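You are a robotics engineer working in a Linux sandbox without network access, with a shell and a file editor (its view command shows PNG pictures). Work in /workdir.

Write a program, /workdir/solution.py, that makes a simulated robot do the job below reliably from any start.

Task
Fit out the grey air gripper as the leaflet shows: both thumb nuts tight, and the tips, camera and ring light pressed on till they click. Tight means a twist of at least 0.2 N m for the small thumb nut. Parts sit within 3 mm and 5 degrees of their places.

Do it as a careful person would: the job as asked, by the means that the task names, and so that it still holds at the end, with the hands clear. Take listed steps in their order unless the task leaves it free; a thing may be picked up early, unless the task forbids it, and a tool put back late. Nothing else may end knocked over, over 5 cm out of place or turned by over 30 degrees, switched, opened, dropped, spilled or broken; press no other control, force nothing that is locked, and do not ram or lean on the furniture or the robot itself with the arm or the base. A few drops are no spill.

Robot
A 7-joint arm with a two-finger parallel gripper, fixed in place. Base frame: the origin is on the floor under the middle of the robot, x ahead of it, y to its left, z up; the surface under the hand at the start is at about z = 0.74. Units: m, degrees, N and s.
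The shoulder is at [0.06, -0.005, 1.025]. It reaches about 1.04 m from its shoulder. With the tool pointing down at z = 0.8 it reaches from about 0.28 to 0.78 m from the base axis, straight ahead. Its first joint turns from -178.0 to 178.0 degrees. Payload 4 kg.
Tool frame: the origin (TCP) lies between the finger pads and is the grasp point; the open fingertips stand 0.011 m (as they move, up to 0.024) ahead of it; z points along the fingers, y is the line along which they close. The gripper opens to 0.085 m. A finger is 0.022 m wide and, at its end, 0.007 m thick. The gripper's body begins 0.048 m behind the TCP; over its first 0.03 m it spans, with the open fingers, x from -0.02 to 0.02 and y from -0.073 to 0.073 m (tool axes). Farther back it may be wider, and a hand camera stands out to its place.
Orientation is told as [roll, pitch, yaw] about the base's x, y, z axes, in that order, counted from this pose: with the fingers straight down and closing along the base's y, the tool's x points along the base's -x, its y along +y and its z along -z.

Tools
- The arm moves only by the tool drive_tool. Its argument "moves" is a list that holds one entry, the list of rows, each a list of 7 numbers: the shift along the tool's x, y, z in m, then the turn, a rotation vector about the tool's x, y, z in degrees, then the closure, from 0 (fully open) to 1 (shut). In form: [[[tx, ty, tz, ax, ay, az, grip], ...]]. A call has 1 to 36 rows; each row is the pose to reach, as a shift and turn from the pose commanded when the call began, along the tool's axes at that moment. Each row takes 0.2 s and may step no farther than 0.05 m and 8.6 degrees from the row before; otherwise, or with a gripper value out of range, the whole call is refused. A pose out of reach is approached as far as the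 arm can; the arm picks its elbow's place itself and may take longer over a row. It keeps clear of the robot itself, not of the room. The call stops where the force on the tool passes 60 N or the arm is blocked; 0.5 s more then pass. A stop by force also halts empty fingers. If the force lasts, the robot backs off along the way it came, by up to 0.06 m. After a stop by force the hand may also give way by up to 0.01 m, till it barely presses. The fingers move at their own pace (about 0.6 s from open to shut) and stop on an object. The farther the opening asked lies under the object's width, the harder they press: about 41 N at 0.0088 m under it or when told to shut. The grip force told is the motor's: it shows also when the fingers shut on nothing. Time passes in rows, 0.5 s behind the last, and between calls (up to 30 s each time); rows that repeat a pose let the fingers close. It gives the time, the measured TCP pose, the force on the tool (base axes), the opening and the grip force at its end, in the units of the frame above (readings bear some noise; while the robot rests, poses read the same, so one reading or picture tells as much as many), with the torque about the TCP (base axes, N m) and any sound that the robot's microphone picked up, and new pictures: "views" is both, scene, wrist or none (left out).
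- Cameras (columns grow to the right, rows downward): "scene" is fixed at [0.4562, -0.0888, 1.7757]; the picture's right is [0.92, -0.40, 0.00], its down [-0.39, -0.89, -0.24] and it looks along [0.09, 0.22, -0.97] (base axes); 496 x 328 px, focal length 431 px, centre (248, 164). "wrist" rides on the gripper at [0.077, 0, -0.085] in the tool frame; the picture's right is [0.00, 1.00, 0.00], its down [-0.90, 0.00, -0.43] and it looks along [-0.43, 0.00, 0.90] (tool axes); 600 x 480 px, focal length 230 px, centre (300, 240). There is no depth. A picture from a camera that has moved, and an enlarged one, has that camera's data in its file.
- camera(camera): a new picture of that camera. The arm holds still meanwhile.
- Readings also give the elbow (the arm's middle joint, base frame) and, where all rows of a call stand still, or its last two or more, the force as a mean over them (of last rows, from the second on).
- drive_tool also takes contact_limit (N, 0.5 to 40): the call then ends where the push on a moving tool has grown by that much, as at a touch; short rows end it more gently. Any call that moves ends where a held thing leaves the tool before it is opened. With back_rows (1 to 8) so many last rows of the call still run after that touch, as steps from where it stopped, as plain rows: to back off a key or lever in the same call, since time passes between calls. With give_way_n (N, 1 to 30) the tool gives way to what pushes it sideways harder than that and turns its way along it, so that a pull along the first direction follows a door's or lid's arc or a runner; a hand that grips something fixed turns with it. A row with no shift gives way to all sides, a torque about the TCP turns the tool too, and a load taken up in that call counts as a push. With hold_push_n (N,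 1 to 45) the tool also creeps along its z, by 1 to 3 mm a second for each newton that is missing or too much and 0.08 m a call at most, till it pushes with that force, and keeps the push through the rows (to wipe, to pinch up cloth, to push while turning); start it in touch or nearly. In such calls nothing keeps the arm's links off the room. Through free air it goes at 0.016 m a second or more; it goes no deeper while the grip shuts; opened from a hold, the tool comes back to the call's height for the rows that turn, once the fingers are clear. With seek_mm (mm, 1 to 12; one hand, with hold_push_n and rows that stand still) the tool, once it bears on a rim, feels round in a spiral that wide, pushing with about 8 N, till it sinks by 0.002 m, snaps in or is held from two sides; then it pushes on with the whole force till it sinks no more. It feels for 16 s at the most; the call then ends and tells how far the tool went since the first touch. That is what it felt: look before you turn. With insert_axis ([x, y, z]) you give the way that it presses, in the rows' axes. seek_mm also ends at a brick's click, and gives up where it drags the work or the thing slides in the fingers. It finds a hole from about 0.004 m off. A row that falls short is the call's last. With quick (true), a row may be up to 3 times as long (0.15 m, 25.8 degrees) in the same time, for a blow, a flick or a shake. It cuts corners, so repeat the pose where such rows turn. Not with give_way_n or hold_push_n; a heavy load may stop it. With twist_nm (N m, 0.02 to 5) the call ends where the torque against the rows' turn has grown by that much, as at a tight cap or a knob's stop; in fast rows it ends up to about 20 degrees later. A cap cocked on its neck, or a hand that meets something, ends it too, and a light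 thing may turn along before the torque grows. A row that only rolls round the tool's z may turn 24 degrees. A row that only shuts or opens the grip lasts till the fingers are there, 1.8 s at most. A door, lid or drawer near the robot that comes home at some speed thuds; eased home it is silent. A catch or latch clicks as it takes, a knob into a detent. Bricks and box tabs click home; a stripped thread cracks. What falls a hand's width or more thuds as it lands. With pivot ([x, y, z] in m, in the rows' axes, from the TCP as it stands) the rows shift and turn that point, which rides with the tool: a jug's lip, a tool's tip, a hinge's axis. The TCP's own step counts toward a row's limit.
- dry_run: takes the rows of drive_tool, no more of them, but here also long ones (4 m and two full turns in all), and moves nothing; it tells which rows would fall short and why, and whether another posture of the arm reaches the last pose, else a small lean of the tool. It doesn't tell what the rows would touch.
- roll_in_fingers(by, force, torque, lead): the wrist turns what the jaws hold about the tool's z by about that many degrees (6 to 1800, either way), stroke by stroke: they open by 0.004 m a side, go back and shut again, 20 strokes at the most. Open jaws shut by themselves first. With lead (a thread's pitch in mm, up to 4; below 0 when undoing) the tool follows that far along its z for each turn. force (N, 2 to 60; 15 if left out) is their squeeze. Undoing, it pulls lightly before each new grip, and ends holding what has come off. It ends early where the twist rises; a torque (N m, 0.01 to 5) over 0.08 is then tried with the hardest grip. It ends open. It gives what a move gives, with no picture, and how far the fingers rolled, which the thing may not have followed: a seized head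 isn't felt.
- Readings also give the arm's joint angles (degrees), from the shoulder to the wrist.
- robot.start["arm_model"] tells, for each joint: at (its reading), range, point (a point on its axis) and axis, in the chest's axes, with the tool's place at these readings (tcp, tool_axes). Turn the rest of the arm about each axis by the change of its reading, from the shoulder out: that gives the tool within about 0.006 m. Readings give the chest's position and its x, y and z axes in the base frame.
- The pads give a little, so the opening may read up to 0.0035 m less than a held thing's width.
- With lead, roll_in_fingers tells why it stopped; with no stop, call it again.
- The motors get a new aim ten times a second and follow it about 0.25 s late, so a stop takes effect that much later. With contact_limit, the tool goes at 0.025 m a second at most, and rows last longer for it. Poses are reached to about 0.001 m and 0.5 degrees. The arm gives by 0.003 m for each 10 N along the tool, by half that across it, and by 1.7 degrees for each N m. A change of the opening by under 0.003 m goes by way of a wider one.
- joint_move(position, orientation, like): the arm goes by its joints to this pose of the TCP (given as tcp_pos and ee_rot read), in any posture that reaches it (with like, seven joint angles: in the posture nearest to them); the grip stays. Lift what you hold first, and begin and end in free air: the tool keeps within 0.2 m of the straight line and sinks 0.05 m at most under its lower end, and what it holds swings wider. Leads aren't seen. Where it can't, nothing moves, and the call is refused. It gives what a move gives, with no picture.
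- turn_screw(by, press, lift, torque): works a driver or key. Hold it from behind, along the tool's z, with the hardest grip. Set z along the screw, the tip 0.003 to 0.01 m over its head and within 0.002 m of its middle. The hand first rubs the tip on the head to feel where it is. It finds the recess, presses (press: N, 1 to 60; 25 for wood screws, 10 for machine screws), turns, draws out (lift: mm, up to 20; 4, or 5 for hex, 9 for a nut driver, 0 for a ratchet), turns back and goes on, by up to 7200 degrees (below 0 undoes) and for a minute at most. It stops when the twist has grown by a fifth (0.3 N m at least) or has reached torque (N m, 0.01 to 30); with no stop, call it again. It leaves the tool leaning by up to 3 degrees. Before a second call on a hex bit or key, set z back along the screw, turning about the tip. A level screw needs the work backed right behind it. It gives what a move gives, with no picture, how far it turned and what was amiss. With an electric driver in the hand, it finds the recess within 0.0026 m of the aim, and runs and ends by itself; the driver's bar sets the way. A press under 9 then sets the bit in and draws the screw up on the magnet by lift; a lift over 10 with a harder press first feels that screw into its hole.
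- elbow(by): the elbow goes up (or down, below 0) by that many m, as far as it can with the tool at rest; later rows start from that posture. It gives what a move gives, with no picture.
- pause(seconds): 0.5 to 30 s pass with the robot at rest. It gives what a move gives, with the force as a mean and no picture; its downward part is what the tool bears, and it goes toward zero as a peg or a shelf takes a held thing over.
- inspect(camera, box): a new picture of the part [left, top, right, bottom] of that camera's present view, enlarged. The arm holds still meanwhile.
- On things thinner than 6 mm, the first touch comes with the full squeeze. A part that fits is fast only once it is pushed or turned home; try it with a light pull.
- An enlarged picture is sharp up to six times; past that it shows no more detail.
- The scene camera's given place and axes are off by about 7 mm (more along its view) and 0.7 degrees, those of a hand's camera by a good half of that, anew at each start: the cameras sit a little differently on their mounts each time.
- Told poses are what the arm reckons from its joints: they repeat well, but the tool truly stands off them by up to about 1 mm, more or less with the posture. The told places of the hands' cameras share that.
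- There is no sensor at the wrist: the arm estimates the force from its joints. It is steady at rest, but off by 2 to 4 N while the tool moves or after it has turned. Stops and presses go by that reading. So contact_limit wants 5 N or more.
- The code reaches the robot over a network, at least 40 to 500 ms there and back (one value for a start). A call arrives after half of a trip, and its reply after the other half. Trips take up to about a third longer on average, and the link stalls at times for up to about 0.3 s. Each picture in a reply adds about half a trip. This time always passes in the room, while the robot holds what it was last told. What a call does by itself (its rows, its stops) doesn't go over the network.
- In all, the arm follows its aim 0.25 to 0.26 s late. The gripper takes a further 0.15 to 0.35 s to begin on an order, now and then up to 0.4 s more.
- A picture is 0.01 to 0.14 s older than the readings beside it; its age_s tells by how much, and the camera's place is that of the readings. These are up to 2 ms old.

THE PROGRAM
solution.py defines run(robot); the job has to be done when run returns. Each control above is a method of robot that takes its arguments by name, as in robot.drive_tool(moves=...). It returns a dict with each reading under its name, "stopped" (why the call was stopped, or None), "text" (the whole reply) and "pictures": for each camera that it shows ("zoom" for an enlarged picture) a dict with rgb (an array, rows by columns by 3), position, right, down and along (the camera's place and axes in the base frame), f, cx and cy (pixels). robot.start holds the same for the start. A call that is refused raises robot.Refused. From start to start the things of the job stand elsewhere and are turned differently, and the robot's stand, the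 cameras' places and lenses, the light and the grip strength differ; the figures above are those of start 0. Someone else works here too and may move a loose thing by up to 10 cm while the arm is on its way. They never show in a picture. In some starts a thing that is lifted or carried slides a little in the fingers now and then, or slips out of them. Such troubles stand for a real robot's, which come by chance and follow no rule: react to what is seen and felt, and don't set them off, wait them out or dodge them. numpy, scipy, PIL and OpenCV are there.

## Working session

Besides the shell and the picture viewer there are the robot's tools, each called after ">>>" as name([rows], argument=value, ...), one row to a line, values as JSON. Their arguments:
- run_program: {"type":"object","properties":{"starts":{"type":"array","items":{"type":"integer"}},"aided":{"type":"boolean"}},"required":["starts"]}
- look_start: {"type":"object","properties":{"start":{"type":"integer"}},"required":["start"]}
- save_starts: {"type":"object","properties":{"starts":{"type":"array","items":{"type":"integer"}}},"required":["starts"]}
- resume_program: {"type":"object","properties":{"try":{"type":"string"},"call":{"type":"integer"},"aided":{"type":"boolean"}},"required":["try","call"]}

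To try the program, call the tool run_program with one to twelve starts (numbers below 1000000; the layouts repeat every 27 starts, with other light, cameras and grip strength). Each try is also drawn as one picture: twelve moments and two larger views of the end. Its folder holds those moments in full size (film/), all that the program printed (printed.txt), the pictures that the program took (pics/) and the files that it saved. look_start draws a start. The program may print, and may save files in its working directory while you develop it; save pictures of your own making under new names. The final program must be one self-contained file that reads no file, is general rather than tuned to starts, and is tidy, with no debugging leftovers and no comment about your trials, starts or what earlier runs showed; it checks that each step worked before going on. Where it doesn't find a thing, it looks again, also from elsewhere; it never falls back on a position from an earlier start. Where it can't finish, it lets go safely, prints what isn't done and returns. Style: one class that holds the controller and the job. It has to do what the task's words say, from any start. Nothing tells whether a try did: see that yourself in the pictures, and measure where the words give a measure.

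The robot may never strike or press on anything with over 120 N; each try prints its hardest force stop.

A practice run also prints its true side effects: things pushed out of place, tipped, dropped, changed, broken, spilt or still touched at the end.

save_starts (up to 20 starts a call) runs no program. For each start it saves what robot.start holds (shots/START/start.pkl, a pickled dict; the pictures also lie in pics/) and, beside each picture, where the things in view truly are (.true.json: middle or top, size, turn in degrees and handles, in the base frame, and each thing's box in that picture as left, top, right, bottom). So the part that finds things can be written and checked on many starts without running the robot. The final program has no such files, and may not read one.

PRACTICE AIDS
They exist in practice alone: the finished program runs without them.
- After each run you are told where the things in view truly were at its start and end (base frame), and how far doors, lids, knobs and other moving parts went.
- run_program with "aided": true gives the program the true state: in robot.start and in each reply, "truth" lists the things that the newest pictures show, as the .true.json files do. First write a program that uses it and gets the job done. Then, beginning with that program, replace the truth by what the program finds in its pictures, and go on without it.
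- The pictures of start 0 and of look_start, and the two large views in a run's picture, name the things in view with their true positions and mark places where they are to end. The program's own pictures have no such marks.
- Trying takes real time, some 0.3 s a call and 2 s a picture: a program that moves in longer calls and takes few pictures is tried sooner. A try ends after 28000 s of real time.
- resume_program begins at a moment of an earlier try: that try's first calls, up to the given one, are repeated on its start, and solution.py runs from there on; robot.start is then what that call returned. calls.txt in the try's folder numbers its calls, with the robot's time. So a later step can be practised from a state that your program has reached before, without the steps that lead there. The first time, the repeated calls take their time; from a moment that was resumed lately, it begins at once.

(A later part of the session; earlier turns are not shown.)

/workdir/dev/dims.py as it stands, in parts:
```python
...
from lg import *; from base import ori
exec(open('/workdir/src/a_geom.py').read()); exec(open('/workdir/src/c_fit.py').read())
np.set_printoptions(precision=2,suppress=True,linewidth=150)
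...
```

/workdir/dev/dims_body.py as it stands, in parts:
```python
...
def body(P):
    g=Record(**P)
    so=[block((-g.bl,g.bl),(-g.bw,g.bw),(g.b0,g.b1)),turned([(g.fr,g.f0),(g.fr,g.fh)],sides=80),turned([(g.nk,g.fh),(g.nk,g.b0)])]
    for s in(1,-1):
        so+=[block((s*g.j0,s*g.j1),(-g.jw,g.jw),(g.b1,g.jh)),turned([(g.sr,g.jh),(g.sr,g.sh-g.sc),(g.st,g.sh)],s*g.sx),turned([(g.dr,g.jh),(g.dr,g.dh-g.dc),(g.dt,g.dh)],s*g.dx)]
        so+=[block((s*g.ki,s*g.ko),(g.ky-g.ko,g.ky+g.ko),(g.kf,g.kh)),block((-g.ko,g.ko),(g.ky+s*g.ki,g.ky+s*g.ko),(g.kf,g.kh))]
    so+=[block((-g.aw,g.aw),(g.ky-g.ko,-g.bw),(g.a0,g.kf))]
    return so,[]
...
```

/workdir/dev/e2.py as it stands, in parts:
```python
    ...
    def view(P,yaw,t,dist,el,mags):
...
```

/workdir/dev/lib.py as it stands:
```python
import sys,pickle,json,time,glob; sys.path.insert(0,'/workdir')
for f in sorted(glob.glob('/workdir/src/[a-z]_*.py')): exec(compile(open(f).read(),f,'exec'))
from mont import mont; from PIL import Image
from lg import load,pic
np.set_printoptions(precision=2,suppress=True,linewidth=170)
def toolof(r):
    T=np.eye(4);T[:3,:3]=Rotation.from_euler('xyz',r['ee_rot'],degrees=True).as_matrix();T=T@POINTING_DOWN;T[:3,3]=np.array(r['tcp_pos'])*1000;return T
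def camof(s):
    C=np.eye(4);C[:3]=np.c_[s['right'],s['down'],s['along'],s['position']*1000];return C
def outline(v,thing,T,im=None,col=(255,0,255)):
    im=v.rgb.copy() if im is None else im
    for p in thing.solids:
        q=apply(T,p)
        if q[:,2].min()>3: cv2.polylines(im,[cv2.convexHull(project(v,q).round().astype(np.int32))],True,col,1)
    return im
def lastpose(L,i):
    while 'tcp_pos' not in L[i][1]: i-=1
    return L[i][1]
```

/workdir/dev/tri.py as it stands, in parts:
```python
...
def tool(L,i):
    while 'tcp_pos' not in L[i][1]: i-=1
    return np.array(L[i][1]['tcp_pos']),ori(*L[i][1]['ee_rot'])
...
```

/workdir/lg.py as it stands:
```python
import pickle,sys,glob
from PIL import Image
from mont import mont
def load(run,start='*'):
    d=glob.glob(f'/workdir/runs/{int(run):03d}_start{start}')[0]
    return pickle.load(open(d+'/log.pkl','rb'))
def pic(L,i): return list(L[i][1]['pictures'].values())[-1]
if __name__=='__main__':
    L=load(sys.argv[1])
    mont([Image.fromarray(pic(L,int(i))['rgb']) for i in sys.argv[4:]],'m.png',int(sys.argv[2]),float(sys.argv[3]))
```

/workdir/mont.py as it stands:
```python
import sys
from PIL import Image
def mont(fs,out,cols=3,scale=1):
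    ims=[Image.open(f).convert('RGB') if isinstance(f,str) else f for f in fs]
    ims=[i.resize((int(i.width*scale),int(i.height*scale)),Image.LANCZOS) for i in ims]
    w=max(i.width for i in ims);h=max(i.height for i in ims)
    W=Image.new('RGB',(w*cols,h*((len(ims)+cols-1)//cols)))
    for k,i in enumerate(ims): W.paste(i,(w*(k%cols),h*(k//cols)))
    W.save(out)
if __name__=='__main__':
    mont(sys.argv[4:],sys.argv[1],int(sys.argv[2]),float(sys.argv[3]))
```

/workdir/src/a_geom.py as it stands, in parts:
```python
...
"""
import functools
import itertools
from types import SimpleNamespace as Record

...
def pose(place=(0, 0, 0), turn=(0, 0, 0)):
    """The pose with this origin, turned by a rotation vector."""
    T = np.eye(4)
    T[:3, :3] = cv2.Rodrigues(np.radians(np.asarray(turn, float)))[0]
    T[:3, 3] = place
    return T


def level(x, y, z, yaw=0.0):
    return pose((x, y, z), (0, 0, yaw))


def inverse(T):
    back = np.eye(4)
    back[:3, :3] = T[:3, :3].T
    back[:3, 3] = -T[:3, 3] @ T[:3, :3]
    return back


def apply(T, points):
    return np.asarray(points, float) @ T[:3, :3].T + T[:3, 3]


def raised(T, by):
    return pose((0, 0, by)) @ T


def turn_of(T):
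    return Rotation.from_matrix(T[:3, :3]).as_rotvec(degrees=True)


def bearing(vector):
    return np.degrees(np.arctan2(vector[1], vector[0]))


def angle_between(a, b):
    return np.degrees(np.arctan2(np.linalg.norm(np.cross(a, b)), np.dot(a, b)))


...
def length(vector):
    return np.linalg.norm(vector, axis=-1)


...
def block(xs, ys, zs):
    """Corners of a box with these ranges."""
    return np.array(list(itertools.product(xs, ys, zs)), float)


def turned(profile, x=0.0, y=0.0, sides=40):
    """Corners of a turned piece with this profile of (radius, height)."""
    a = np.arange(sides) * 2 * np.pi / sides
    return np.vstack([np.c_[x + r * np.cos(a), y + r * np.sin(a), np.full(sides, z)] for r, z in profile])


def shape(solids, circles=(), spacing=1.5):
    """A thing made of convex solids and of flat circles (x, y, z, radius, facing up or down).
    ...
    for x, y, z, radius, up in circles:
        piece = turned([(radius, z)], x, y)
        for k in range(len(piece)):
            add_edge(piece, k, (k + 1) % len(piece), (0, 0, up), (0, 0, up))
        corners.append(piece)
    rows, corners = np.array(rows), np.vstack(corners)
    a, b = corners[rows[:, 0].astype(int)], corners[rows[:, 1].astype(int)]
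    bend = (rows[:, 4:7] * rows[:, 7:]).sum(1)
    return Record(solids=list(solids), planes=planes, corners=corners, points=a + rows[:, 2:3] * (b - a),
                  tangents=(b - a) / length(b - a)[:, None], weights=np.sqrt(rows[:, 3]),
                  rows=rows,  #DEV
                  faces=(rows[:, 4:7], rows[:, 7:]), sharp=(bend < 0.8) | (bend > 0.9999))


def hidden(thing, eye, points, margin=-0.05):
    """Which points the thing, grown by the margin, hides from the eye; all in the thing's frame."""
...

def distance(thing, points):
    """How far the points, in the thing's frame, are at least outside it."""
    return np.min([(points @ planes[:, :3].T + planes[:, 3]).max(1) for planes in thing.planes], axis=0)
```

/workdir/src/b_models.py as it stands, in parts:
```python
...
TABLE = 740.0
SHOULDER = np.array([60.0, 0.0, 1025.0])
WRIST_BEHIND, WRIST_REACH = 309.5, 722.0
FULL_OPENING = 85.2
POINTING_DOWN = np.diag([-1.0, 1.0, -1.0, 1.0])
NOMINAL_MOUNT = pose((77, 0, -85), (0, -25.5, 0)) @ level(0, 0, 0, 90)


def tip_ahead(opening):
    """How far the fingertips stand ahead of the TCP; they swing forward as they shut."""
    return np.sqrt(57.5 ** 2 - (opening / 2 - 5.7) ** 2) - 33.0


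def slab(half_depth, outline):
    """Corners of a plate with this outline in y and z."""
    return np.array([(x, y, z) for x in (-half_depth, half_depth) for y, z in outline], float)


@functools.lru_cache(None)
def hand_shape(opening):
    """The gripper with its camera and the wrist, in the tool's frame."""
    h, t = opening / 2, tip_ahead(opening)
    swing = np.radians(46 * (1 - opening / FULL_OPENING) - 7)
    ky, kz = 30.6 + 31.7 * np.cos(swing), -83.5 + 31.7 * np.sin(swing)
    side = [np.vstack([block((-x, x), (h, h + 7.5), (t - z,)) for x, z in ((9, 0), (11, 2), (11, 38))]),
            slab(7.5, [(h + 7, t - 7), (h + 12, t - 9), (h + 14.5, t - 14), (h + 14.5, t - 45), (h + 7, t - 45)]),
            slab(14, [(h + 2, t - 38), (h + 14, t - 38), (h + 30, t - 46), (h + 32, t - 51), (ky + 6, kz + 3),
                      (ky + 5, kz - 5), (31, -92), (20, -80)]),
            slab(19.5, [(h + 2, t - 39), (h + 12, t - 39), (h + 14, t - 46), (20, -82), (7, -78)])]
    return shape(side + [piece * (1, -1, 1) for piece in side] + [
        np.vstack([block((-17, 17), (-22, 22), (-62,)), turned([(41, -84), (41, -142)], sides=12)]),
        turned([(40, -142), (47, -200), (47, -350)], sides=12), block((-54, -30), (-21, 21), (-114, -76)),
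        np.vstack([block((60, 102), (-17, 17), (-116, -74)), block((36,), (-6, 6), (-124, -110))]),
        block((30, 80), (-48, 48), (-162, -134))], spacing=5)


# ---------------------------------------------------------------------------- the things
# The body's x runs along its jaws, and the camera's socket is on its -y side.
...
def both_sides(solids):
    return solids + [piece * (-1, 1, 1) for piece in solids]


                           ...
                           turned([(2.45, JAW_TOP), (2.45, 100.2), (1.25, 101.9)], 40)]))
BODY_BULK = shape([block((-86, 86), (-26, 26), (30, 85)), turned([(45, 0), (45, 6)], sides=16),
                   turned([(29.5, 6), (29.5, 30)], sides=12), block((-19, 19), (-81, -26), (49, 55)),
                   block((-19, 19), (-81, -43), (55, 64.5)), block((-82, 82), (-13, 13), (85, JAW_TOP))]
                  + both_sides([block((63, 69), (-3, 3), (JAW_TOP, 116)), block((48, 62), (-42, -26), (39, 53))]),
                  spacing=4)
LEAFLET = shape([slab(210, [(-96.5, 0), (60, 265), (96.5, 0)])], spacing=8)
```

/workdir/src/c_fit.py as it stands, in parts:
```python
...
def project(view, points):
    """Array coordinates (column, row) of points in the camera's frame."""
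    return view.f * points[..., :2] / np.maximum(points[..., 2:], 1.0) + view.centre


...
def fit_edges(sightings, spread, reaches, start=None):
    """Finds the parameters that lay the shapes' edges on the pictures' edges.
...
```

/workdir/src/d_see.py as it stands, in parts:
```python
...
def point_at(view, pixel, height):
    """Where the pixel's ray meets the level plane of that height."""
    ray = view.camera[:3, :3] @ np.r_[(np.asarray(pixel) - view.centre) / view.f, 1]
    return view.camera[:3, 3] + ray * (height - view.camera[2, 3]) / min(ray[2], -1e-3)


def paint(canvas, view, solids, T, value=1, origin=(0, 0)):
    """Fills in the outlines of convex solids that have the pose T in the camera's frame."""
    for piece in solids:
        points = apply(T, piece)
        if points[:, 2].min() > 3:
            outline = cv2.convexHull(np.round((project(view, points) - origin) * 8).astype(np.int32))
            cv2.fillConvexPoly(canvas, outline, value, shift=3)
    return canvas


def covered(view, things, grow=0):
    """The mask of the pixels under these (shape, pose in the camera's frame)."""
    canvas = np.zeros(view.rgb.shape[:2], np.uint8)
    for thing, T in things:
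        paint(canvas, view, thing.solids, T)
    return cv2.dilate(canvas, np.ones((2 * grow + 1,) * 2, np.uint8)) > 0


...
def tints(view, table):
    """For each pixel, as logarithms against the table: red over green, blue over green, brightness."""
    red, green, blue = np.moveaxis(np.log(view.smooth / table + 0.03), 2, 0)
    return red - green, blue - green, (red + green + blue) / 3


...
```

View /workdir/m.png

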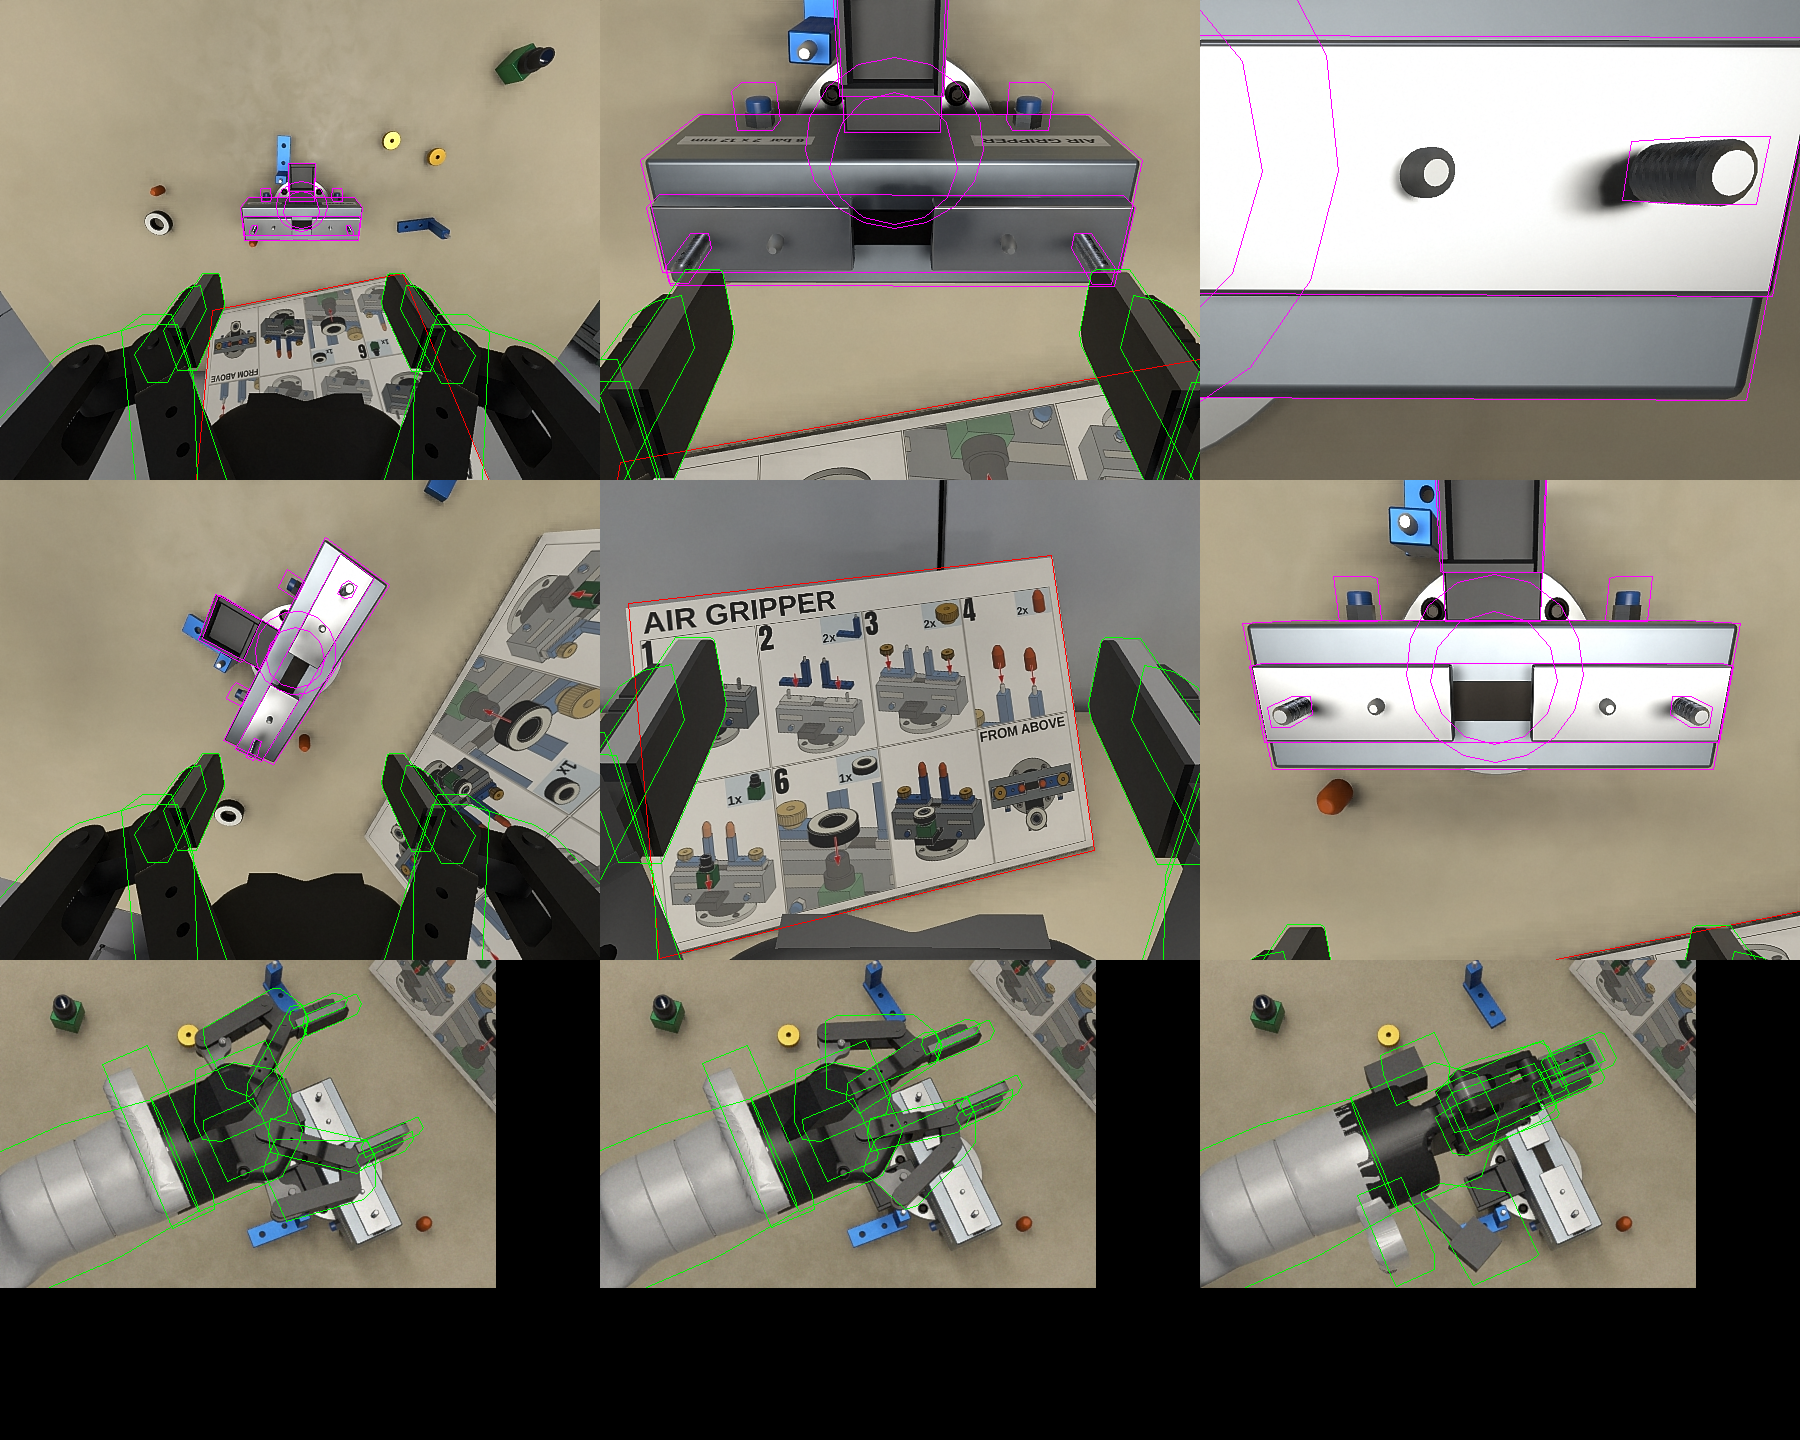

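```bash
cd /workdir && df -h . | tail -1 && ls runs/008_start13/pics && cat runs/008_start13/calls.txt | cut -c1-150 | head -8 && python - <<'E'
s=open('src/a_geom.py').read()
s=s.replace("import functools\nimport itertools","import functools\nimport heapq\nimport itertools")
s=s.replace('''    return Record(solids=list(solids), planes=planes, corners=corners, points=a + rows[:, 2:3] * (b - a),
''','''    low, high = corners.min(0), corners.max(0)
    return Record(solids=list(solids), planes=planes, corners=corners, low=low, high=high, middle=(low + high) / 2,
                  radius=length(corners - (low + high) / 2).max(), points=a + rows[:, 2:3] * (b - a),
''')
s=s.replace('''def turn_of(T):
    return Rotation.from_matrix(T[:3, :3]).as_rotvec(degrees=True)
''','''def turn_of(T):
    return Rotation.from_matrix(T[:3, :3]).as_rotvec(degrees=True)


def apart(A, B):
    return length(A[:3, 3] - B[:3, 3])


def turn_between(A, B):
    return np.degrees(np.arccos(np.clip(((A[:3, :3] * B[:3, :3]).sum() - 1) / 2, -1, 1)))
''')
s=s.replace('''def distance(thing, points):''','''def lowest(things, T=np.eye(4)):
    """The height of the lowest corner of these (shape, pose), all moved by T."""
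    return min(apply(T @ P, thing.corners)[:, 2].min() for thing, P in things)


def distance(thing, points):''')
open('src/a_geom.py','w').write(s)

s=open('src/b_models.py').read()
s=s.replace('''WRIST_BEHIND, WRIST_REACH = 309.5, 722.0
FULL_OPENING = 85.2
POINTING_DOWN = np.diag([-1.0, 1.0, -1.0, 1.0])
NOMINAL_MOUNT = pose((77, 0, -85), (0, -25.5, 0)) @ level(0, 0, 0, 90)
''','''UPPER_ARM, FOREARM, WRIST_BEHIND, WRIST_REACH = 420.8, 314.3, 309.5, 718.0
FULL_OPENING = 85.2
UP = np.array([0.0, 0.0, 1.0])
POINTING_DOWN = np.diag([-1.0, 1.0, -1.0, 1.0])
HAND_EYE = np.array([77.0, 0.0, -85.0])
NOMINAL_MOUNT = pose((77, 0, -85), (0, -25.5, 0)) @ level(0, 0, 0, 90)  #DEV
''')
s=s.replace('''def hand_shape(opening):
    """The gripper with its camera and the wrist, in the tool's frame."""''','''def hand_shape(opening, whole=True):
    """The gripper in the tool's frame; the whole hand has the camera and the wrist too."""''')
a=s.index('    return shape(side + [piece'); b=s.index('# ---------------------------------------------------------------------------- the things')
s=s[:a]+'''    palm = np.vstack([block((-17, 17), (-22, 22), (-62,)), turned([(41, -84), (41, -142)], sides=12)])
    rest = [turned([(41, -142), (48, -200), (48, -350)], sides=8), block((-54, -30), (-21, 21), (-114, -76)),
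            np.vstack([block((60, 102), (-17, 17), (-116, -74)), block((36,), (-6, 6), (-124, -110))]),
            block((30, 80), (-48, 48), (-162, -134))]
    return shape(side + [piece * (1, -1, 1) for piece in side] + [palm] + rest * whole, spacing=5)


'''+s[b:]
s=s.replace("block((48, 62), (-42, -26), (39, 53))]),\n                  spacing=4)","AIR_FITTING]), spacing=4)")
s=s.replace("BODY_BULK = ","AIR_FITTING = block((49.5, 60.5), (-38, -26), (39, 52))\nBODY_BULK = ")
s=s.rstrip()+'''
LEAFLET_BULK = shape([slab(220, [(-108, 0), (53, 275), (70, 275), (108, 0)])], spacing=8)


def kind_of_part(name, blocks, profiles, circles, colour, grips, spin, rests, entry, dark=False):
    """A sort of part. It stands on its origin, and looks the same after each spin about its z.

    The colour is a test of a pixel's tints, and a dark part has black pieces too. A grip is (width, the ends of the
    line that the pads bear on, bearings of the hand, cost). The rests are the turns in which it can lie when it has
    toppled, and the entry is how far it slides onto its seat.
    """
    def solids(sides):
        return [block(*ranges) for ranges in blocks] + [turned(profile, x, sides=sides) for x, profile in profiles]

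    bulk = shape(solids(16), spacing=4)
    turns = [pose(turn=turn) for turn in [(0, 0, 0), *rests]]
    return Record(name=name, shape=shape(solids(40), circles, spacing=1.0), bulk=bulk, colour=colour, dark=dark,
                  grips=grips, spins=[level(0, 0, 0, yaw) for yaw in range(0, 360, spin)], spin=spin, entry=entry,
                  rests=[raised(turn, TABLE - lowest([(bulk, turn)])) for turn in turns])


ANY_SPIN = 15
FINGER = kind_of_part(
    "finger", [((-31.7, 31.7), (-9.75, 9.75), (0, 7.9)), ((-31.6, -20.4), (-7.85, 7.85), (7.9, 54.7))],
    [(-26, [(3, 54.7), (3, 63.8), (1.8, 66)])], [(-8, 0, 7.9, 3.05, 1), (18, 0, 7.9, 3.55, 1)],
    lambda red, blue, bright: (blue - red > 0.75) & (blue > 0.42),
    [(16, (-26, 0, 14), (-26, 0, 54), (0, 180), 0), (12, (-26, 0, 14), (-26, 0, 54), (90, 270), 1.5),
     (20, (0, 0, 5), (30, 0, 5), (0, 180), 6)],
    spin=360, rests=[(92, 0, 0), (-92, 0, 0), (0, -90, 0)], entry=21)
NUT = kind_of_part(
    "thumb nut", [], [(0, [(8.1, 0), (8.1, 4.9)]), (0, [(12.3, 4.9), (12.8, 5.7), (12.8, 14.1), (12.3, 14.9)])],
    [(0, 0, 14.9, 3.3, 1), (0, 0, 0, 3.3, -1)], lambda red, blue, bright: (blue < -0.3) & (red > -0.25) & (red < 0.5),
    [(26, (0, 0, 5.5), (0, 0, 14.5), (0,), 0)], spin=ANY_SPIN, rests=[(0, 90, 0), (0, 180, 0)], entry=13)
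TIP = kind_of_part(
    "rubber tip", [], [(0, [(7.5, 0), (7.5, 17.8), (4.3, 25.3)])], [], lambda red, blue, bright: red > 0.5,
    [(15, (0, 0, 2), (0, 0, 17.5), (0,), 0)], spin=ANY_SPIN, rests=[(0, 90, 0)], entry=11)
CAMERA = kind_of_part(
    "camera", [((-14.25, 14.25), (-14.25, 14.25), (0, 29.5))],
    [(0, [(13, 29.5), (13, 39.6)]), (0, [(10.05, 39.6), (10.05, 52), (8.85, 54.6)])], [],
    lambda red, blue, bright: (red < -0.35) & (blue < 0.1),
    [(29, (0, 0, 11), (0, 0, 29), (0,), 0), (20, (0, 0, 41), (0, 0, 52), range(0, 90, 15), 3.5)],
    spin=90, rests=[(0, 90, 0)], entry=10, dark=True)
RING = kind_of_part(
    "ring light", [], [(0, [(22, 0), (22, 12)])],
    [(0, 0, 12.95, 20.5, 1), (0, 0, 12.95, 12.35, 1), (0, 0, 12, 10.4, 1), (0, 0, 0, 10.4, -1)],
    lambda red, blue, bright: ((blue - red > 0.19) & (blue - red < 0.7) & (red > -0.3)) | (bright < -0.9),
    [(44, (0, 0, 1.5), (0, 0, 12), (0,), 0)], spin=ANY_SPIN, rests=[(0, 90, 0), (0, 180, 0)], entry=15, dark=True)
KINDS = (FINGER, NUT, TIP, CAMERA, RING)


'''
open('src/b_models.py','w').write(s)

s=open('src/d_see.py').read()
s=s.replace('''        points = apply(T, piece)
        if points[:, 2].min() > 3:
            outline = cv2.convexHull(np.round((project(view, points) - origin) * 8).astype(np.int32))
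''','''        points = apply(T, piece)
        front, behind = points[points[:, 2] > 10], points[points[:, 2] <= 10, None]
        if len(front):
            cuts = front + (behind - front) * (10 - front[:, 2:]) / (behind - front)[..., 2:]
            points = np.vstack([front, cuts.reshape(-1, 3)])
            outline = cv2.convexHull(np.round((project(view, points) - origin) * 8).astype(np.int32))
''')
s+='''def seen_from(view, things):
    """These (shape, pose) in the camera's frame, with the view's own screens."""
    back = inverse(view.camera)
    return view.screens + [(thing, back @ T) for thing, T in things]


def refine(views, thing, T, spread, reaches, others=(), frame=None):
    """The pose near T that fits the pictures' edges, and the share of its edges that was found.

    The spread tells how far it may shift along and turn about the frame's axes. The other things may screen it.
    """
    middle = apply(T, thing.middle)
    frame = pose(middle) if frame is None else frame
    local, free = inverse(frame) @ T, np.flatnonzero(spread)

    def moved(x):
        change = np.zeros(6)
        change[free] = x[:-1]
        return frame @ pose(change[:3], change[3:]) @ local

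    def sighting(view):
        # The last parameter slides it along the line of sight, since blur alters how large a thing looks.
        back = inverse(view.camera)
        ray = apply(back, middle) / length(apply(back, middle))
        return view, thing, lambda x: pose(ray * x[-1]) @ back @ moved(x), seen_from(view, others)

    x, shares = fit_edges([sighting(view) for view in views], [*np.asarray(spread)[free], 40 / thing.radius], reaches)
    return moved(x), shares.mean()


def colour_mask(kind, tint):
    return kind.colour(*tint) | (kind.dark & (tint[2] < -0.8))


def match_outline(view, thing, T, mask, open_to_view, slack):
    """How well the thing's outline can be laid on the mask by a shift of up to slack, and that shift in pixels."""
    seen = inverse(view.camera) @ T
    pixels = project(view, apply(seen, thing.corners))
    scale = view.f / max(apply(seen, thing.middle)[2], 50)
    rim, slack = int(5 * scale) + 2, int(slack * scale) + 1
    low = np.floor(pixels.min(0)) - rim
    size = np.minimum(np.ceil(pixels.max(0)) + rim - low + 1, 900).astype(int)
    inside = paint(np.zeros(size[::-1], np.float32), view, thing.solids, seen, origin=low)
    around = cv2.dilate(inside, np.ones((2 * rim + 1,) * 2, np.uint8)) - inside

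    def count(where, stamp):
        window = cv2.warpAffine(where.view(np.uint8), np.c_[np.eye(2), slack - low], tuple(size + 2 * slack))
        return cv2.matchTemplate(window.astype(np.float32), stamp, cv2.TM_CCORR)

    due = 0.8 * count(open_to_view, inside) + 0.2 * inside.sum()
    score = count(mask, inside) / (due + count(mask, around) + 1)
    row, column = np.unravel_index(score.argmax(), score.shape)
    return score[row, column], np.array([column, row]) - slack


def lying_poses(kind):
    """The ways in which a part can be on the table, with its middle over the origin, and how much to doubt each."""
    for number, rest in enumerate(kind.rests):
        on_end = abs(rest[2, 2]) > 0.9
        centred = pose(apply(rest, kind.bulk.middle) * (-1, -1, 0)) @ rest
        for yaw in range(0, kind.spin if on_end else 360, ANY_SPIN):
            yield level(0, 0, 0, yaw) @ centred, 0.07 * bool(number)


def spot_parts(view, table, body, fixed):
    """The loose parts that a wide picture shows on the table; the fixed things are (shape, pose)."""
    tint, found = tints(view, table), []
    screened = covered(view, seen_from(view, fixed), 2)
    fittings = covered(view, seen_from(view, [(Record(solids=both_sides([AIR_FITTING])), body)]), 2)
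    others = covered(view, seen_from(view, [(thing, T) for thing, T in fixed if thing is not BODY_BULK]), 2)
    for kind in KINDS:
        seeds = kind.colour(*tint) & ~(screened if kind is RING else others | (fittings & (kind is FINGER)))
        mask = seeds | (colour_mask(kind, tint) & ~screened)
        open_to_view = mask | ~screened
        seeds = cv2.morphologyEx(seeds.view(np.uint8), cv2.MORPH_OPEN, np.ones((3, 3), np.uint8))
        _, _, stats, centres = cv2.connectedComponentsWithStats(seeds)
        for area, centre in sorted(zip(stats[1:, cv2.CC_STAT_AREA], map(tuple, centres[1:])), reverse=True):
            place = point_at(view, centre, TABLE + kind.bulk.middle[2])
            size = (kind.bulk.radius * view.f / apply(inverse(view.camera), place)[2]) ** 2
            if not max(12, 0.1 * size) < area < 5 * size or length(place - body[:3, 3]) > 650:
                continue
            best = (0, None)
            for lying, doubt in lying_poses(kind):
                height = apply(lying, kind.bulk.middle)[2]
                T = pose(point_at(view, centre, height) * (1, 1, 0)) @ lying
                score, shift = match_outline(view, kind.bulk, T, mask, open_to_view, 0.7 * kind.bulk.radius)
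                if score - doubt > best[0]:
                    best = (score - doubt, pose(point_at(view, centre + shift, height) * (1, 1, 0)) @ lying)
            if best[0] > 0.45 and not any(part.kind is kind and apart(part.pose, best[1]) < 14 for part in found):
                T, share = refine([view], kind.shape, best[1], (3, 3, 0, 0, 0, 10), (4, 3, 2, 2), fixed)
                if share > 0.4:
                    found.append(Record(kind=kind, pose=T, score=best[0] * share))
                    found[-1].dev = (round(best[0], 2), round(share, 2))  #DEV
        screened |= covered(view, seen_from(view, [(part.kind.bulk, part.pose) for part in found]), 2)
    return found


'''
open('src/d_see.py','w').write(s)
E
cat > src/e_plan.py <<'E'
# ---------------------------------------------------------------------------- planning

OVER_PARTS = TABLE + 82.0
FINGER_ROOM = 10
HOVER = 18.0


def arm_at(T):
    """The places of the elbow and the wrist, with the elbow up."""
    wrist = T[:3, 3] - WRIST_BEHIND * T[:3, 2]
    span = length(wrist - SHOULDER)
    out = (wrist - SHOULDER) / span
    along = (UPPER_ARM ** 2 - FOREARM ** 2 + span ** 2) / (2 * span)
    up = UP - out * out[2]
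    return SHOULDER + along * out + up / length(up) * np.sqrt(max(UPPER_ARM ** 2 - along ** 2, 0)), wrist


def roll_of(T):
    """The angle of the arm's last joint."""
    elbow, wrist = arm_at(T)
    return bearing((wrist - elbow) @ T[:3, :3])


def with_roll(T, roll):
    return T @ level(0, 0, 0, roll_of(T) - roll)


def within_reach(T):
    """The pose, drawn in level toward the shoulder as far as need be."""
    span = T[:3, 3] - WRIST_BEHIND * T[:3, 2] - SHOULDER
    share = np.sqrt(max(WRIST_REACH ** 2 - span[2] ** 2, 1)) / length(span[:2])
    return pose(span * (1, 1, 0) * min(share - 1, 0)) @ T


def strain(T):
    """The cost of the arm's posture; endless where a joint would come near its end or the wrist near straight."""
    elbow, wrist = arm_at(T)
    forearm = (wrist - elbow) / FOREARM
    under = forearm * forearm[2] - UP
    span, roll = length(wrist - SHOULDER), abs(bearing(forearm @ T[:3, :3]))
    if not 270 < span <= WRIST_REACH or roll > 160 or forearm @ T[:3, 2] < -0.33 or under @ T[:3, 2] < 0.3 * length(under):
        return np.inf
    return 0.04 * max(roll - 110, 0) + 0.04 * max(span - 685, 0)


def clearance(movers, T, obstacles, enough=8.0):
    """The gap between what rides on the tool at T and the obstacles, all (shape, pose); no more than enough."""
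    gap = enough
    middles = np.array([apply(P, thing.middle) for thing, P in obstacles])
    for mover, M in movers:
        back = inverse(T @ M)
        for away, (thing, P) in zip(distance(mover, apply(back, middles)), obstacles):
            if away - thing.radius < gap:
                for one, other, S in ((thing, mover, back @ P), (mover, thing, inverse(back @ P))):
                    points = apply(S, one.points)
                    points = points[((points > other.low - enough) & (points < other.high + enough)).all(1)]
                    if len(points):
                        gap = min(gap, distance(other, points).min())
                    if gap < 0:
                        return gap
    return gap


def path_clearance(movers, path, obstacles, enough=8.0):
    gap = enough
    for T in path:
        gap = clearance(movers, T, obstacles, gap)
        if gap < 1:
            break
    return gap


def squeeze(gap):
    """The cost of passing things with so small a gap."""
    return 16 / gap - 2 if gap > 1.3 else np.inf


def blindness(T, points, obstacles):
    """The cost of having these points hidden from the hand's camera."""
    lost = np.zeros(len(points), bool)
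    for thing, P in obstacles:
        lost |= hidden(thing, apply(inverse(P) @ T, HAND_EYE), apply(inverse(P), points))
    return 6 * lost.mean() + 20 * (lost.mean() > 0.7)


def line(A, B, step, turn=7.5):
    """The poses after A on the straight way to B."""
    shift, spin = (inverse(A) @ B)[:3, 3], turn_of(inverse(A) @ B)
    count = int(max(length(shift) / step, length(spin) / turn)) + 1
    return [A @ pose(shift * k / count, spin * k / count) for k in range(1, count + 1)]


def climb(T, height, step):
    """The poses after T on the way up to that height, within reach."""
    return [within_reach(P) for P in line(T, raised(T, max(height - T[2, 3], 0)), step)]


def swing(A, B, step):
    """The poses after A on a way to B on which the last joint turns evenly, and so stays off its ends."""
    axis = np.cross(A[:3, 2], B[:3, 2])
    lean = axis / max(length(axis), 1e-9) * angle_between(A[:3, 2], B[:3, 2])
    rolls = roll_of(A), roll_of(B)
    count = int(max(apart(A, B) / step, turn_between(A, B) / 8)) + 1
    while True:
        path = []
        for share in np.linspace(0, 1, count + 1):
            T = pose(turn=lean * share) @ A
            T[:3, 3] = A[:3, 3] + share * (B[:3, 3] - A[:3, 3])
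            path.append(with_roll(within_reach(T), np.interp(share, (0, 1), rolls)))
        worst = max(map(turn_between, path, path[1:]))
        if worst < 8.2 or count > 150:
            return path[1:]
        count = int(count * worst / 8) + 1


def crossing(A, B, movers, obstacles):
    """The lowest height at which the tool gets from over A to over B with room to spare, or None."""
    height = max(T[2, 3] + max(OVER_PARTS - lowest(movers, T), 0) for T in (A, B))
    room = np.clip(apart(A, B) + 2 * turn_between(A, B), 1.2, 18)
    for height in height + np.arange(0, 300, 20):
        start, end = (within_reach(raised(T, height - T[2, 3])) for T in (A, B))
        if all(clearance(movers, T, obstacles, room) >= room for T in swing(start, end, 15)):
            return height
    return None


def cheapest(trials):
    """The result of the cheapest trial with its cost, or None.

    A trial is (cost, steps). Its steps yield further costs and last the result; they run only while it may still win.
    """
    queue = [(cost, number, steps) for number, (cost, steps) in enumerate(trials)]
    heapq.heapify(queue)
    while queue and queue[0][0] < np.inf:
        cost, number, steps = queue[0]
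        step = next(steps)
        if isinstance(step, Record):
            step.cost = cost
            return step
        heapq.heapreplace(queue, (cost + step, number, steps))
    return None


def way_out(T, movers, obstacles, sidesteps):
    """The best way up from T: one of the sidesteps, then a climb."""
    def steps(sidestep):
        corner = pose(sidestep) @ T
        yield 0 if strain(corner) < np.inf else np.inf
        path = line(T, corner, 5) + climb(corner, TABLE + 210, 12)
        yield 0.5 * squeeze(path_clearance(movers, path, obstacles))
        yield Record(sidestep=sidestep)

    return cheapest((0.03 * length(sidestep[:2]), steps(sidestep)) for sidestep in sidesteps)


def holds(kind):
    """Ways to hold a part: (cost, width, the tool's pose in the part's frame)."""
    for width, start, end, bearings, cost in kind.grips:
        spots, span = np.linspace(start, end, 20), length(np.subtract(end, start))
        for yaw, tilt, shift in itertools.product(bearings, range(-180, 180, 15), (0, -4, 4, -7, 7)):
            frame = level(*spots.mean(0), yaw) @ POINTING_DOWN @ pose(turn=(0, tilt, 0)) @ pose((shift, 0, 0))
            across, _, along = apply(inverse(frame), spots).T
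            for bite in np.linspace(-0.3 * span, 0.5 * span + 1, 7):
                borne = span * np.mean((np.abs(across) < 10) & (along < bite) & (along > bite - 36))
                share = min(borne / min(span, 28), 1)
                if share > 0.42:
                    yield cost + 7 * (1 - share) ** 2 + 0.2 * abs(shift), width, frame @ pose((0, 0, bite - tip_ahead(width)))


def lean_cost(T):
    lean = np.degrees(np.arccos(np.clip(-T[2, 2], -1, 1)))
    return 0.02 * lean + 0.0006 * lean ** 2 if lean < 63 else np.inf


def plan_placing(kind, width, hold, places, obstacles, now=None):
    """Which of the places suits a part that is held so. A place has the part's pose and the point to watch."""
    hand = [(hand_shape(width + FINGER_ROOM), np.eye(4)), (hand_shape(width), np.eye(4))]

    def steps(place, T):
        yield strain(T) + 0.5 * strain(raised(T, kind.entry + HOVER))
        yield 0 if lowest(hand, T) > TABLE + 1.4 else np.inf
        yield squeeze(path_clearance(hand, [raised(T, by) for by in (0, 10, 25, 45, 70)], obstacles))
        yield 0.2 * blindness(raised(T, kind.entry + HOVER), apply(place.pose, [UP * (kind.entry + 1)]), obstacles)
        yield Record(place=place, tool=T)

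    def first_cost(T):
        return lean_cost(T) + (0 if now is None else 0.006 * turn_between(now, T) + 0.001 * apart(now, T))

    return cheapest((first_cost(place.pose @ hold), steps(place, place.pose @ hold)) for place in places)


def plan_picking(part, places, obstacles, now):
    """The best way to take a part from the table such that it can go to one of the places, or None."""
    kind, placings = part.kind, {}
    flat = [np.array([np.cos(a), np.sin(a), 0]) for a in np.arange(12) * np.pi / 6]

    def steps(number, width, hold, T):
        opened, shut = [(hand_shape(width + FINGER_ROOM), np.eye(4))], [(hand_shape(width), np.eye(4))]
        yield strain(T)
        yield 0 if lowest(shut, T) > TABLE + 1.4 else np.inf
        yield squeeze(clearance(opened, T, obstacles))
        yield 0 if clearance(shut, hold, [(kind.bulk, np.eye(4))], 1) > -0.3 else np.inf
        if number not in placings:
            placings[number] = plan_placing(kind, width, hold, places, obstacles)
        yield placings[number].cost if placings[number] else np.inf
        backs = [-T[:3, 2], *(side * np.cross(T[:3, 1], UP) for side in (1, -1))]
        way_in = way_out(T, opened, obstacles, [3 * UP] + [3 * UP + back * by for back in backs for by in (15, 30, 50)])
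        yield way_in.cost if way_in else np.inf
        corner = pose(way_in.sidestep) @ T
        hover = within_reach(raised(corner, max(OVER_PARTS - lowest(opened, corner), 0)))
        yield blindness(hover, apply(part.pose, kind.bulk.points[::4]), obstacles)
        leaving = way_out(T, shut + [(kind.bulk, inverse(hold))], obstacles,
                          [3 * UP, way_in.sidestep] + [3 * UP + way * by for way in flat for by in (10, 25, 50)])
        yield leaving.cost if leaving else np.inf
        yield Record(tool=T, width=width, hold=hold, hover=hover, way_in=way_in.sidestep, way_out=leaving.sidestep,
                     room=clearance(opened, T, obstacles))

    trials = []
    for number, (cost, width, hold) in enumerate(holds(kind)):
        for spin in kind.spins:
            T = part.pose @ spin @ hold
            if abs(T[2, 1]) < 0.1 and T[2, 2] < -0.4:
                trials.append((cost + lean_cost(T) + 0.004 * turn_between(now, T), steps(number, width, hold, T)))
    return cheapest(trials)


E
cd dev && cat > t_plan.py <<'E'
from lib import *
LL=pickle.load(open('layouts.pkl','rb'))
K=dict(finger=FINGER,nut=NUT,tip=TIP,camera=CAMERA,light=RING)
def bodyof(i):
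    B=LL[i][0]
    if i==17: return level(458,-459,740,-135)
    if i==4: return level(600,100,740,-90)
    return level(*(np.round(B[:2,3]/50)*50),740,-90)
if __name__=='__main__':
  for i in map(int,sys.argv[1:]):
    B=bodyof(i); parts=[Record(kind=K[n],pose=Q) for n,Q in LL[i][1]]
    fixed=[(BODY_BULK,B),(LEAFLET_BULK,B@level(0,280,0))]
    seats={'finger':[level(48,0,95),level(-48,0,95,180)],'thumb nut':[level(66,0,103+6),level(-66,0,103+6)],'rubber tip':[level(22,0,150),level(-22,0,150)],'camera':[level(0,-62,55)],'ring light':[level(0,-62,95)]}
    now=B@level(0,0,250,-90)@POINTING_DOWN
    for kind in KINDS:
        for p in [p for p in parts if p.kind is kind]:
            parts=[q for q in parts if q is not p]
            obs=fixed+[(q.kind.bulk,q.pose) for q in parts]
            places=[Record(pose=B@s@sp,k=k) for k,s in enumerate(seats[kind.name]) for sp in kind.spins]
            t=time.time(); pl=plan_picking(p,places,obs,now); t=time.time()-t
            k=0
            if pl:
                q=plan_placing(kind,pl.width,pl.hold,places,obs,pl.tool); k=q.place.k
                print(i,kind.name,(inverse(B)@p.pose)[:2,3].round(),f'{t:.1f}s cost {pl.cost:.1f} w{pl.width} lean {angle_between(pl.tool[:3,2],-UP):.0f} roll {roll_of(pl.tool):.0f} room {pl.room:.1f} tip',apply(pl.hold,[0,0,tip_ahead(pl.width)]).round(1),pl.way_in.round(),pl.way_out.round(),f'place {q.cost:.1f} roll {roll_of(q.tool):.0f}',flush=True)
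            else: print(i,kind.name,(inverse(B)@p.pose)[:2,3].round(),f'{t:.1f}s NONE',flush=True)
            fixed.append((kind.bulk,B@seats[kind.name].pop(k)))
E
export OMP_NUM_THREADS=1 OPENBLAS_NUM_THREADS=1; timeout 500 python t_plan.py 0 1 2 3
```

```text
/dev/vda        252G  1.6G   80G   2% /
000_scene.json
000_scene.png
000_wrist.json
000_wrist.png
005_zoom.json
005_zoom.png
006_wrist.json
006_wrist.png
007_zoom.json
007_zoom.png
009_zoom.json
009_zoom.png
010_wrist.json
010_wrist.png
012_zoom.json
012_zoom.png
015_zoom.json
015_zoom.png
016_wrist.json
016_wrist.png
017_zoom.json
017_zoom.png
1 8.0 s joint_move
2 9.9 s drive_tool
3 10.8 s drive_tool
4 10.9 s inspect
5 11.1 s camera
6 11.3 s inspect
7 12.9 s drive_tool
8 13.0 s inspect
0 finger [-209.   33.] 0.1s cost 0.3 w16 lean 0 roll -107 room 8.0 tip [-26.   0.  13.] [0. 0. 3.] [0. 0. 3.] place 0.3 roll -93
0 finger [ 29. -84.] 0.5s NONE
0 thumb nut [-213.  -86.] 0.1s cost 0.0 w26 lean 0 roll -25 room 8.0 tip [0.  0.  4.5] [0. 0. 3.] [0. 0. 3.] place 0.6 roll 49
0 thumb nut [-138. -110.] 0.1s cost 0.0 w26 lean 0 roll -25 room 8.0 tip [0.  0.  4.5] [0. 0. 3.] [0. 0. 3.] place 0.7 roll -58
0 rubber tip [89. 64.] 6.1s cost 3.6 w15 lean 0 roll -57 room 8.0 tip [-7.   0.   5.5] [0. 0. 3.] [0. 0. 3.] place 1.8 roll -62
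0 rubber tip [244. -31.] 2.6s cost 2.0 w15 lean 0 roll 25 room 8.0 tip [0.  0.  5.5] [0. 0. 3.] [0. 0. 3.] place 1.9 roll 8
0 camera [-291. -203.] 0.9s cost 2.7 w29 lean 15 roll -107 room 8.0 tip [-0.6  0.  17.8] [0. 0. 3.] [0. 0. 3.] place 1.8 roll -10
0 ring light [260.  29.] 0.2s cost 0.1 w44 lean 0 roll 21 room 8.0 tip [0.  0.  2.1] [0. 0. 3.] [0. 0. 3.] place 0.3 roll -5
1 finger [-218. -169.] 0.2s cost 0.2 w16 lean 0 roll -98 room 8.0 tip [-26.   0.  24.] [0. 0. 3.] [0. 0. 3.] place 0.5 roll -98
1 finger [  29. -171.] 0.1s cost 0.0 w16 lean 0 roll -21 room 8.0 tip [-26.   0.  24.] [0. 0. 3.] [0. 0. 3.] place 0.7 roll -103
1 thumb nut [-226.  168.] 11.9s cost 8.4 w26 lean 30 roll -80 room 8.0 tip [-2.1  0.   6.4] [0. 0. 3.] [-22.  12.   3.] place 1.6 roll -105
1 thumb nut [-107.  -81.] 0.2s cost 0.0 w26 lean 0 roll -23 room 8.0 tip [0.  0.  4.5] [0. 0. 3.] [0. 0. 3.] place 0.6 roll 56
1 rubber tip [ -31. -108.] 6.5s cost 2.8 w15 lean 0 roll -61 room 6.9 tip [0.  0.  5.5] [ 0.  0. 18.] [0. 0. 3.] place 1.8 roll -43
1 rubber tip [ 173. -143.] 1.8s cost 2.0 w15 lean 0 roll 7 room 8.0 tip [0.  0.  5.5] [0. 0. 3.] [0. 0. 3.] place 1.9 roll -23
1 camera [-371.  -19.] 0.6s cost 2.7 w29 lean 15 roll -16 room 8.0 tip [-0.6  0.  17.8] [0. 0. 3.] [0. 0. 3.] place 1.8 roll -23
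1 ring light [106.  20.] 1.1s cost 3.1 w44 lean 15 roll -48 room 8.0 tip [-3.5  0.   4.2] [0. 0. 3.] [ -0. -10.   3.] place 1.0 roll -9
2 finger [-319.   40.] 0.2s cost 1.2 w16 lean 15 roll -77 room 8.0 tip [-22.  -0.  19.] [0. 0. 3.] [0. 0. 3.] place 1.1 roll -107
2 finger [126. -55.] 0.3s cost 1.8 w16 lean 15 roll 56 room 8.0 tip [-24.7   0.   23.3] [0. 0. 3.] [0. 0. 3.] place 1.3 roll -110
2 thumb nut [83. 79.] 0.1s cost 0.0 w26 lean 0 roll 2 room 8.0 tip [0.  0.  4.5] [0. 0. 3.] [0. 0. 3.] place 0.6 roll -58
2 thumb nut [ -72. -149.] 0.1s cost 0.0 w26 lean 0 roll -20 room 8.0 tip [0.  0.  4.5] [0. 0. 3.] [0. 0. 3.] place 0.6 roll -71
2 rubber tip [-185. -121.] 4.5s cost 2.0 w15 lean 0 roll -30 room 8.0 tip [0.  0.  5.5] [0. 0. 3.] [0. 0. 3.] place 1.9 roll -22
2 rubber tip [ -26. -104.] 5.0s cost 3.4 w15 lean 15 roll -72 room 8.0 tip [-1.1  0.   5.6] [0. 0. 3.] [0. 0. 3.] place 2.6 roll -45
2 camera [-116. -256.] 0.8s cost 3.3 w29 lean 15 roll -122 room 8.0 tip [-0.6  0.  17.8] [0. 0. 3.] [0. 0. 3.] place 1.8 roll -10
2 ring light [204. -65.] 0.2s cost 0.1 w44 lean 0 roll 22 room 8.0 tip [0.  0.  2.1] [0. 0. 3.] [0. 0. 3.] place 0.3 roll -5
3 finger [-387.  -32.] 0.2s cost 0.1 w16 lean 0 roll 6 room 8.0 tip [-26.   0.  24.] [0. 0. 3.] [0. 0. 3.] place 0.8 roll 103
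3 finger [  53. -101.] 0.3s cost 3.9 w12 lean 0 roll -150 room 8.0 tip [-26.    0.   29.5] [0. 0. 3.] [0. 0. 3.] place 1.1 roll 8
3 thumb nut [-167.  114.] 0.1s cost 0.0 w26 lean 0 roll -5 room 8.0 tip [0.  0.  4.5] [0. 0. 3.] [0. 0. 3.] place 0.6 roll 64
3 thumb nut [-83. -66.] 0.3s cost 1.4 w26 lean 15 roll 89 room 8.0 tip [1.4 0.  4.7] [0. 0. 3.] [0. 0. 3.] place 0.8 roll 89
3 rubber tip [-102. -218.] 2.6s cost 2.0 w15 lean 0 roll -0 room 8.0 tip [0.  0.  5.5] [0. 0. 3.] [0. 0. 3.] place 1.9 roll 8
3 rubber tip [68. 73.] 2.4s cost 2.8 w15 lean 0 roll 17 room 8.0 tip [-4.   0.   5.5] [0. 0. 3.] [0. 0. 3.] place 1.7 roll 13
3 camera [-298. -102.] 0.9s cost 2.7 w29 lean 15 roll -85 room 8.0 tip [-0.6  0.  17.8] [0. 0. 3.] [0. 0. 3.] place 1.7 roll 23
3 ring light [  10. -195.] 0.2s cost 0.1 w44 lean 0 roll 21 room 8.0 tip [0.  0.  2.1] [0. 0. 3.] [0. 0. 3.] place 0.2 roll 12
```

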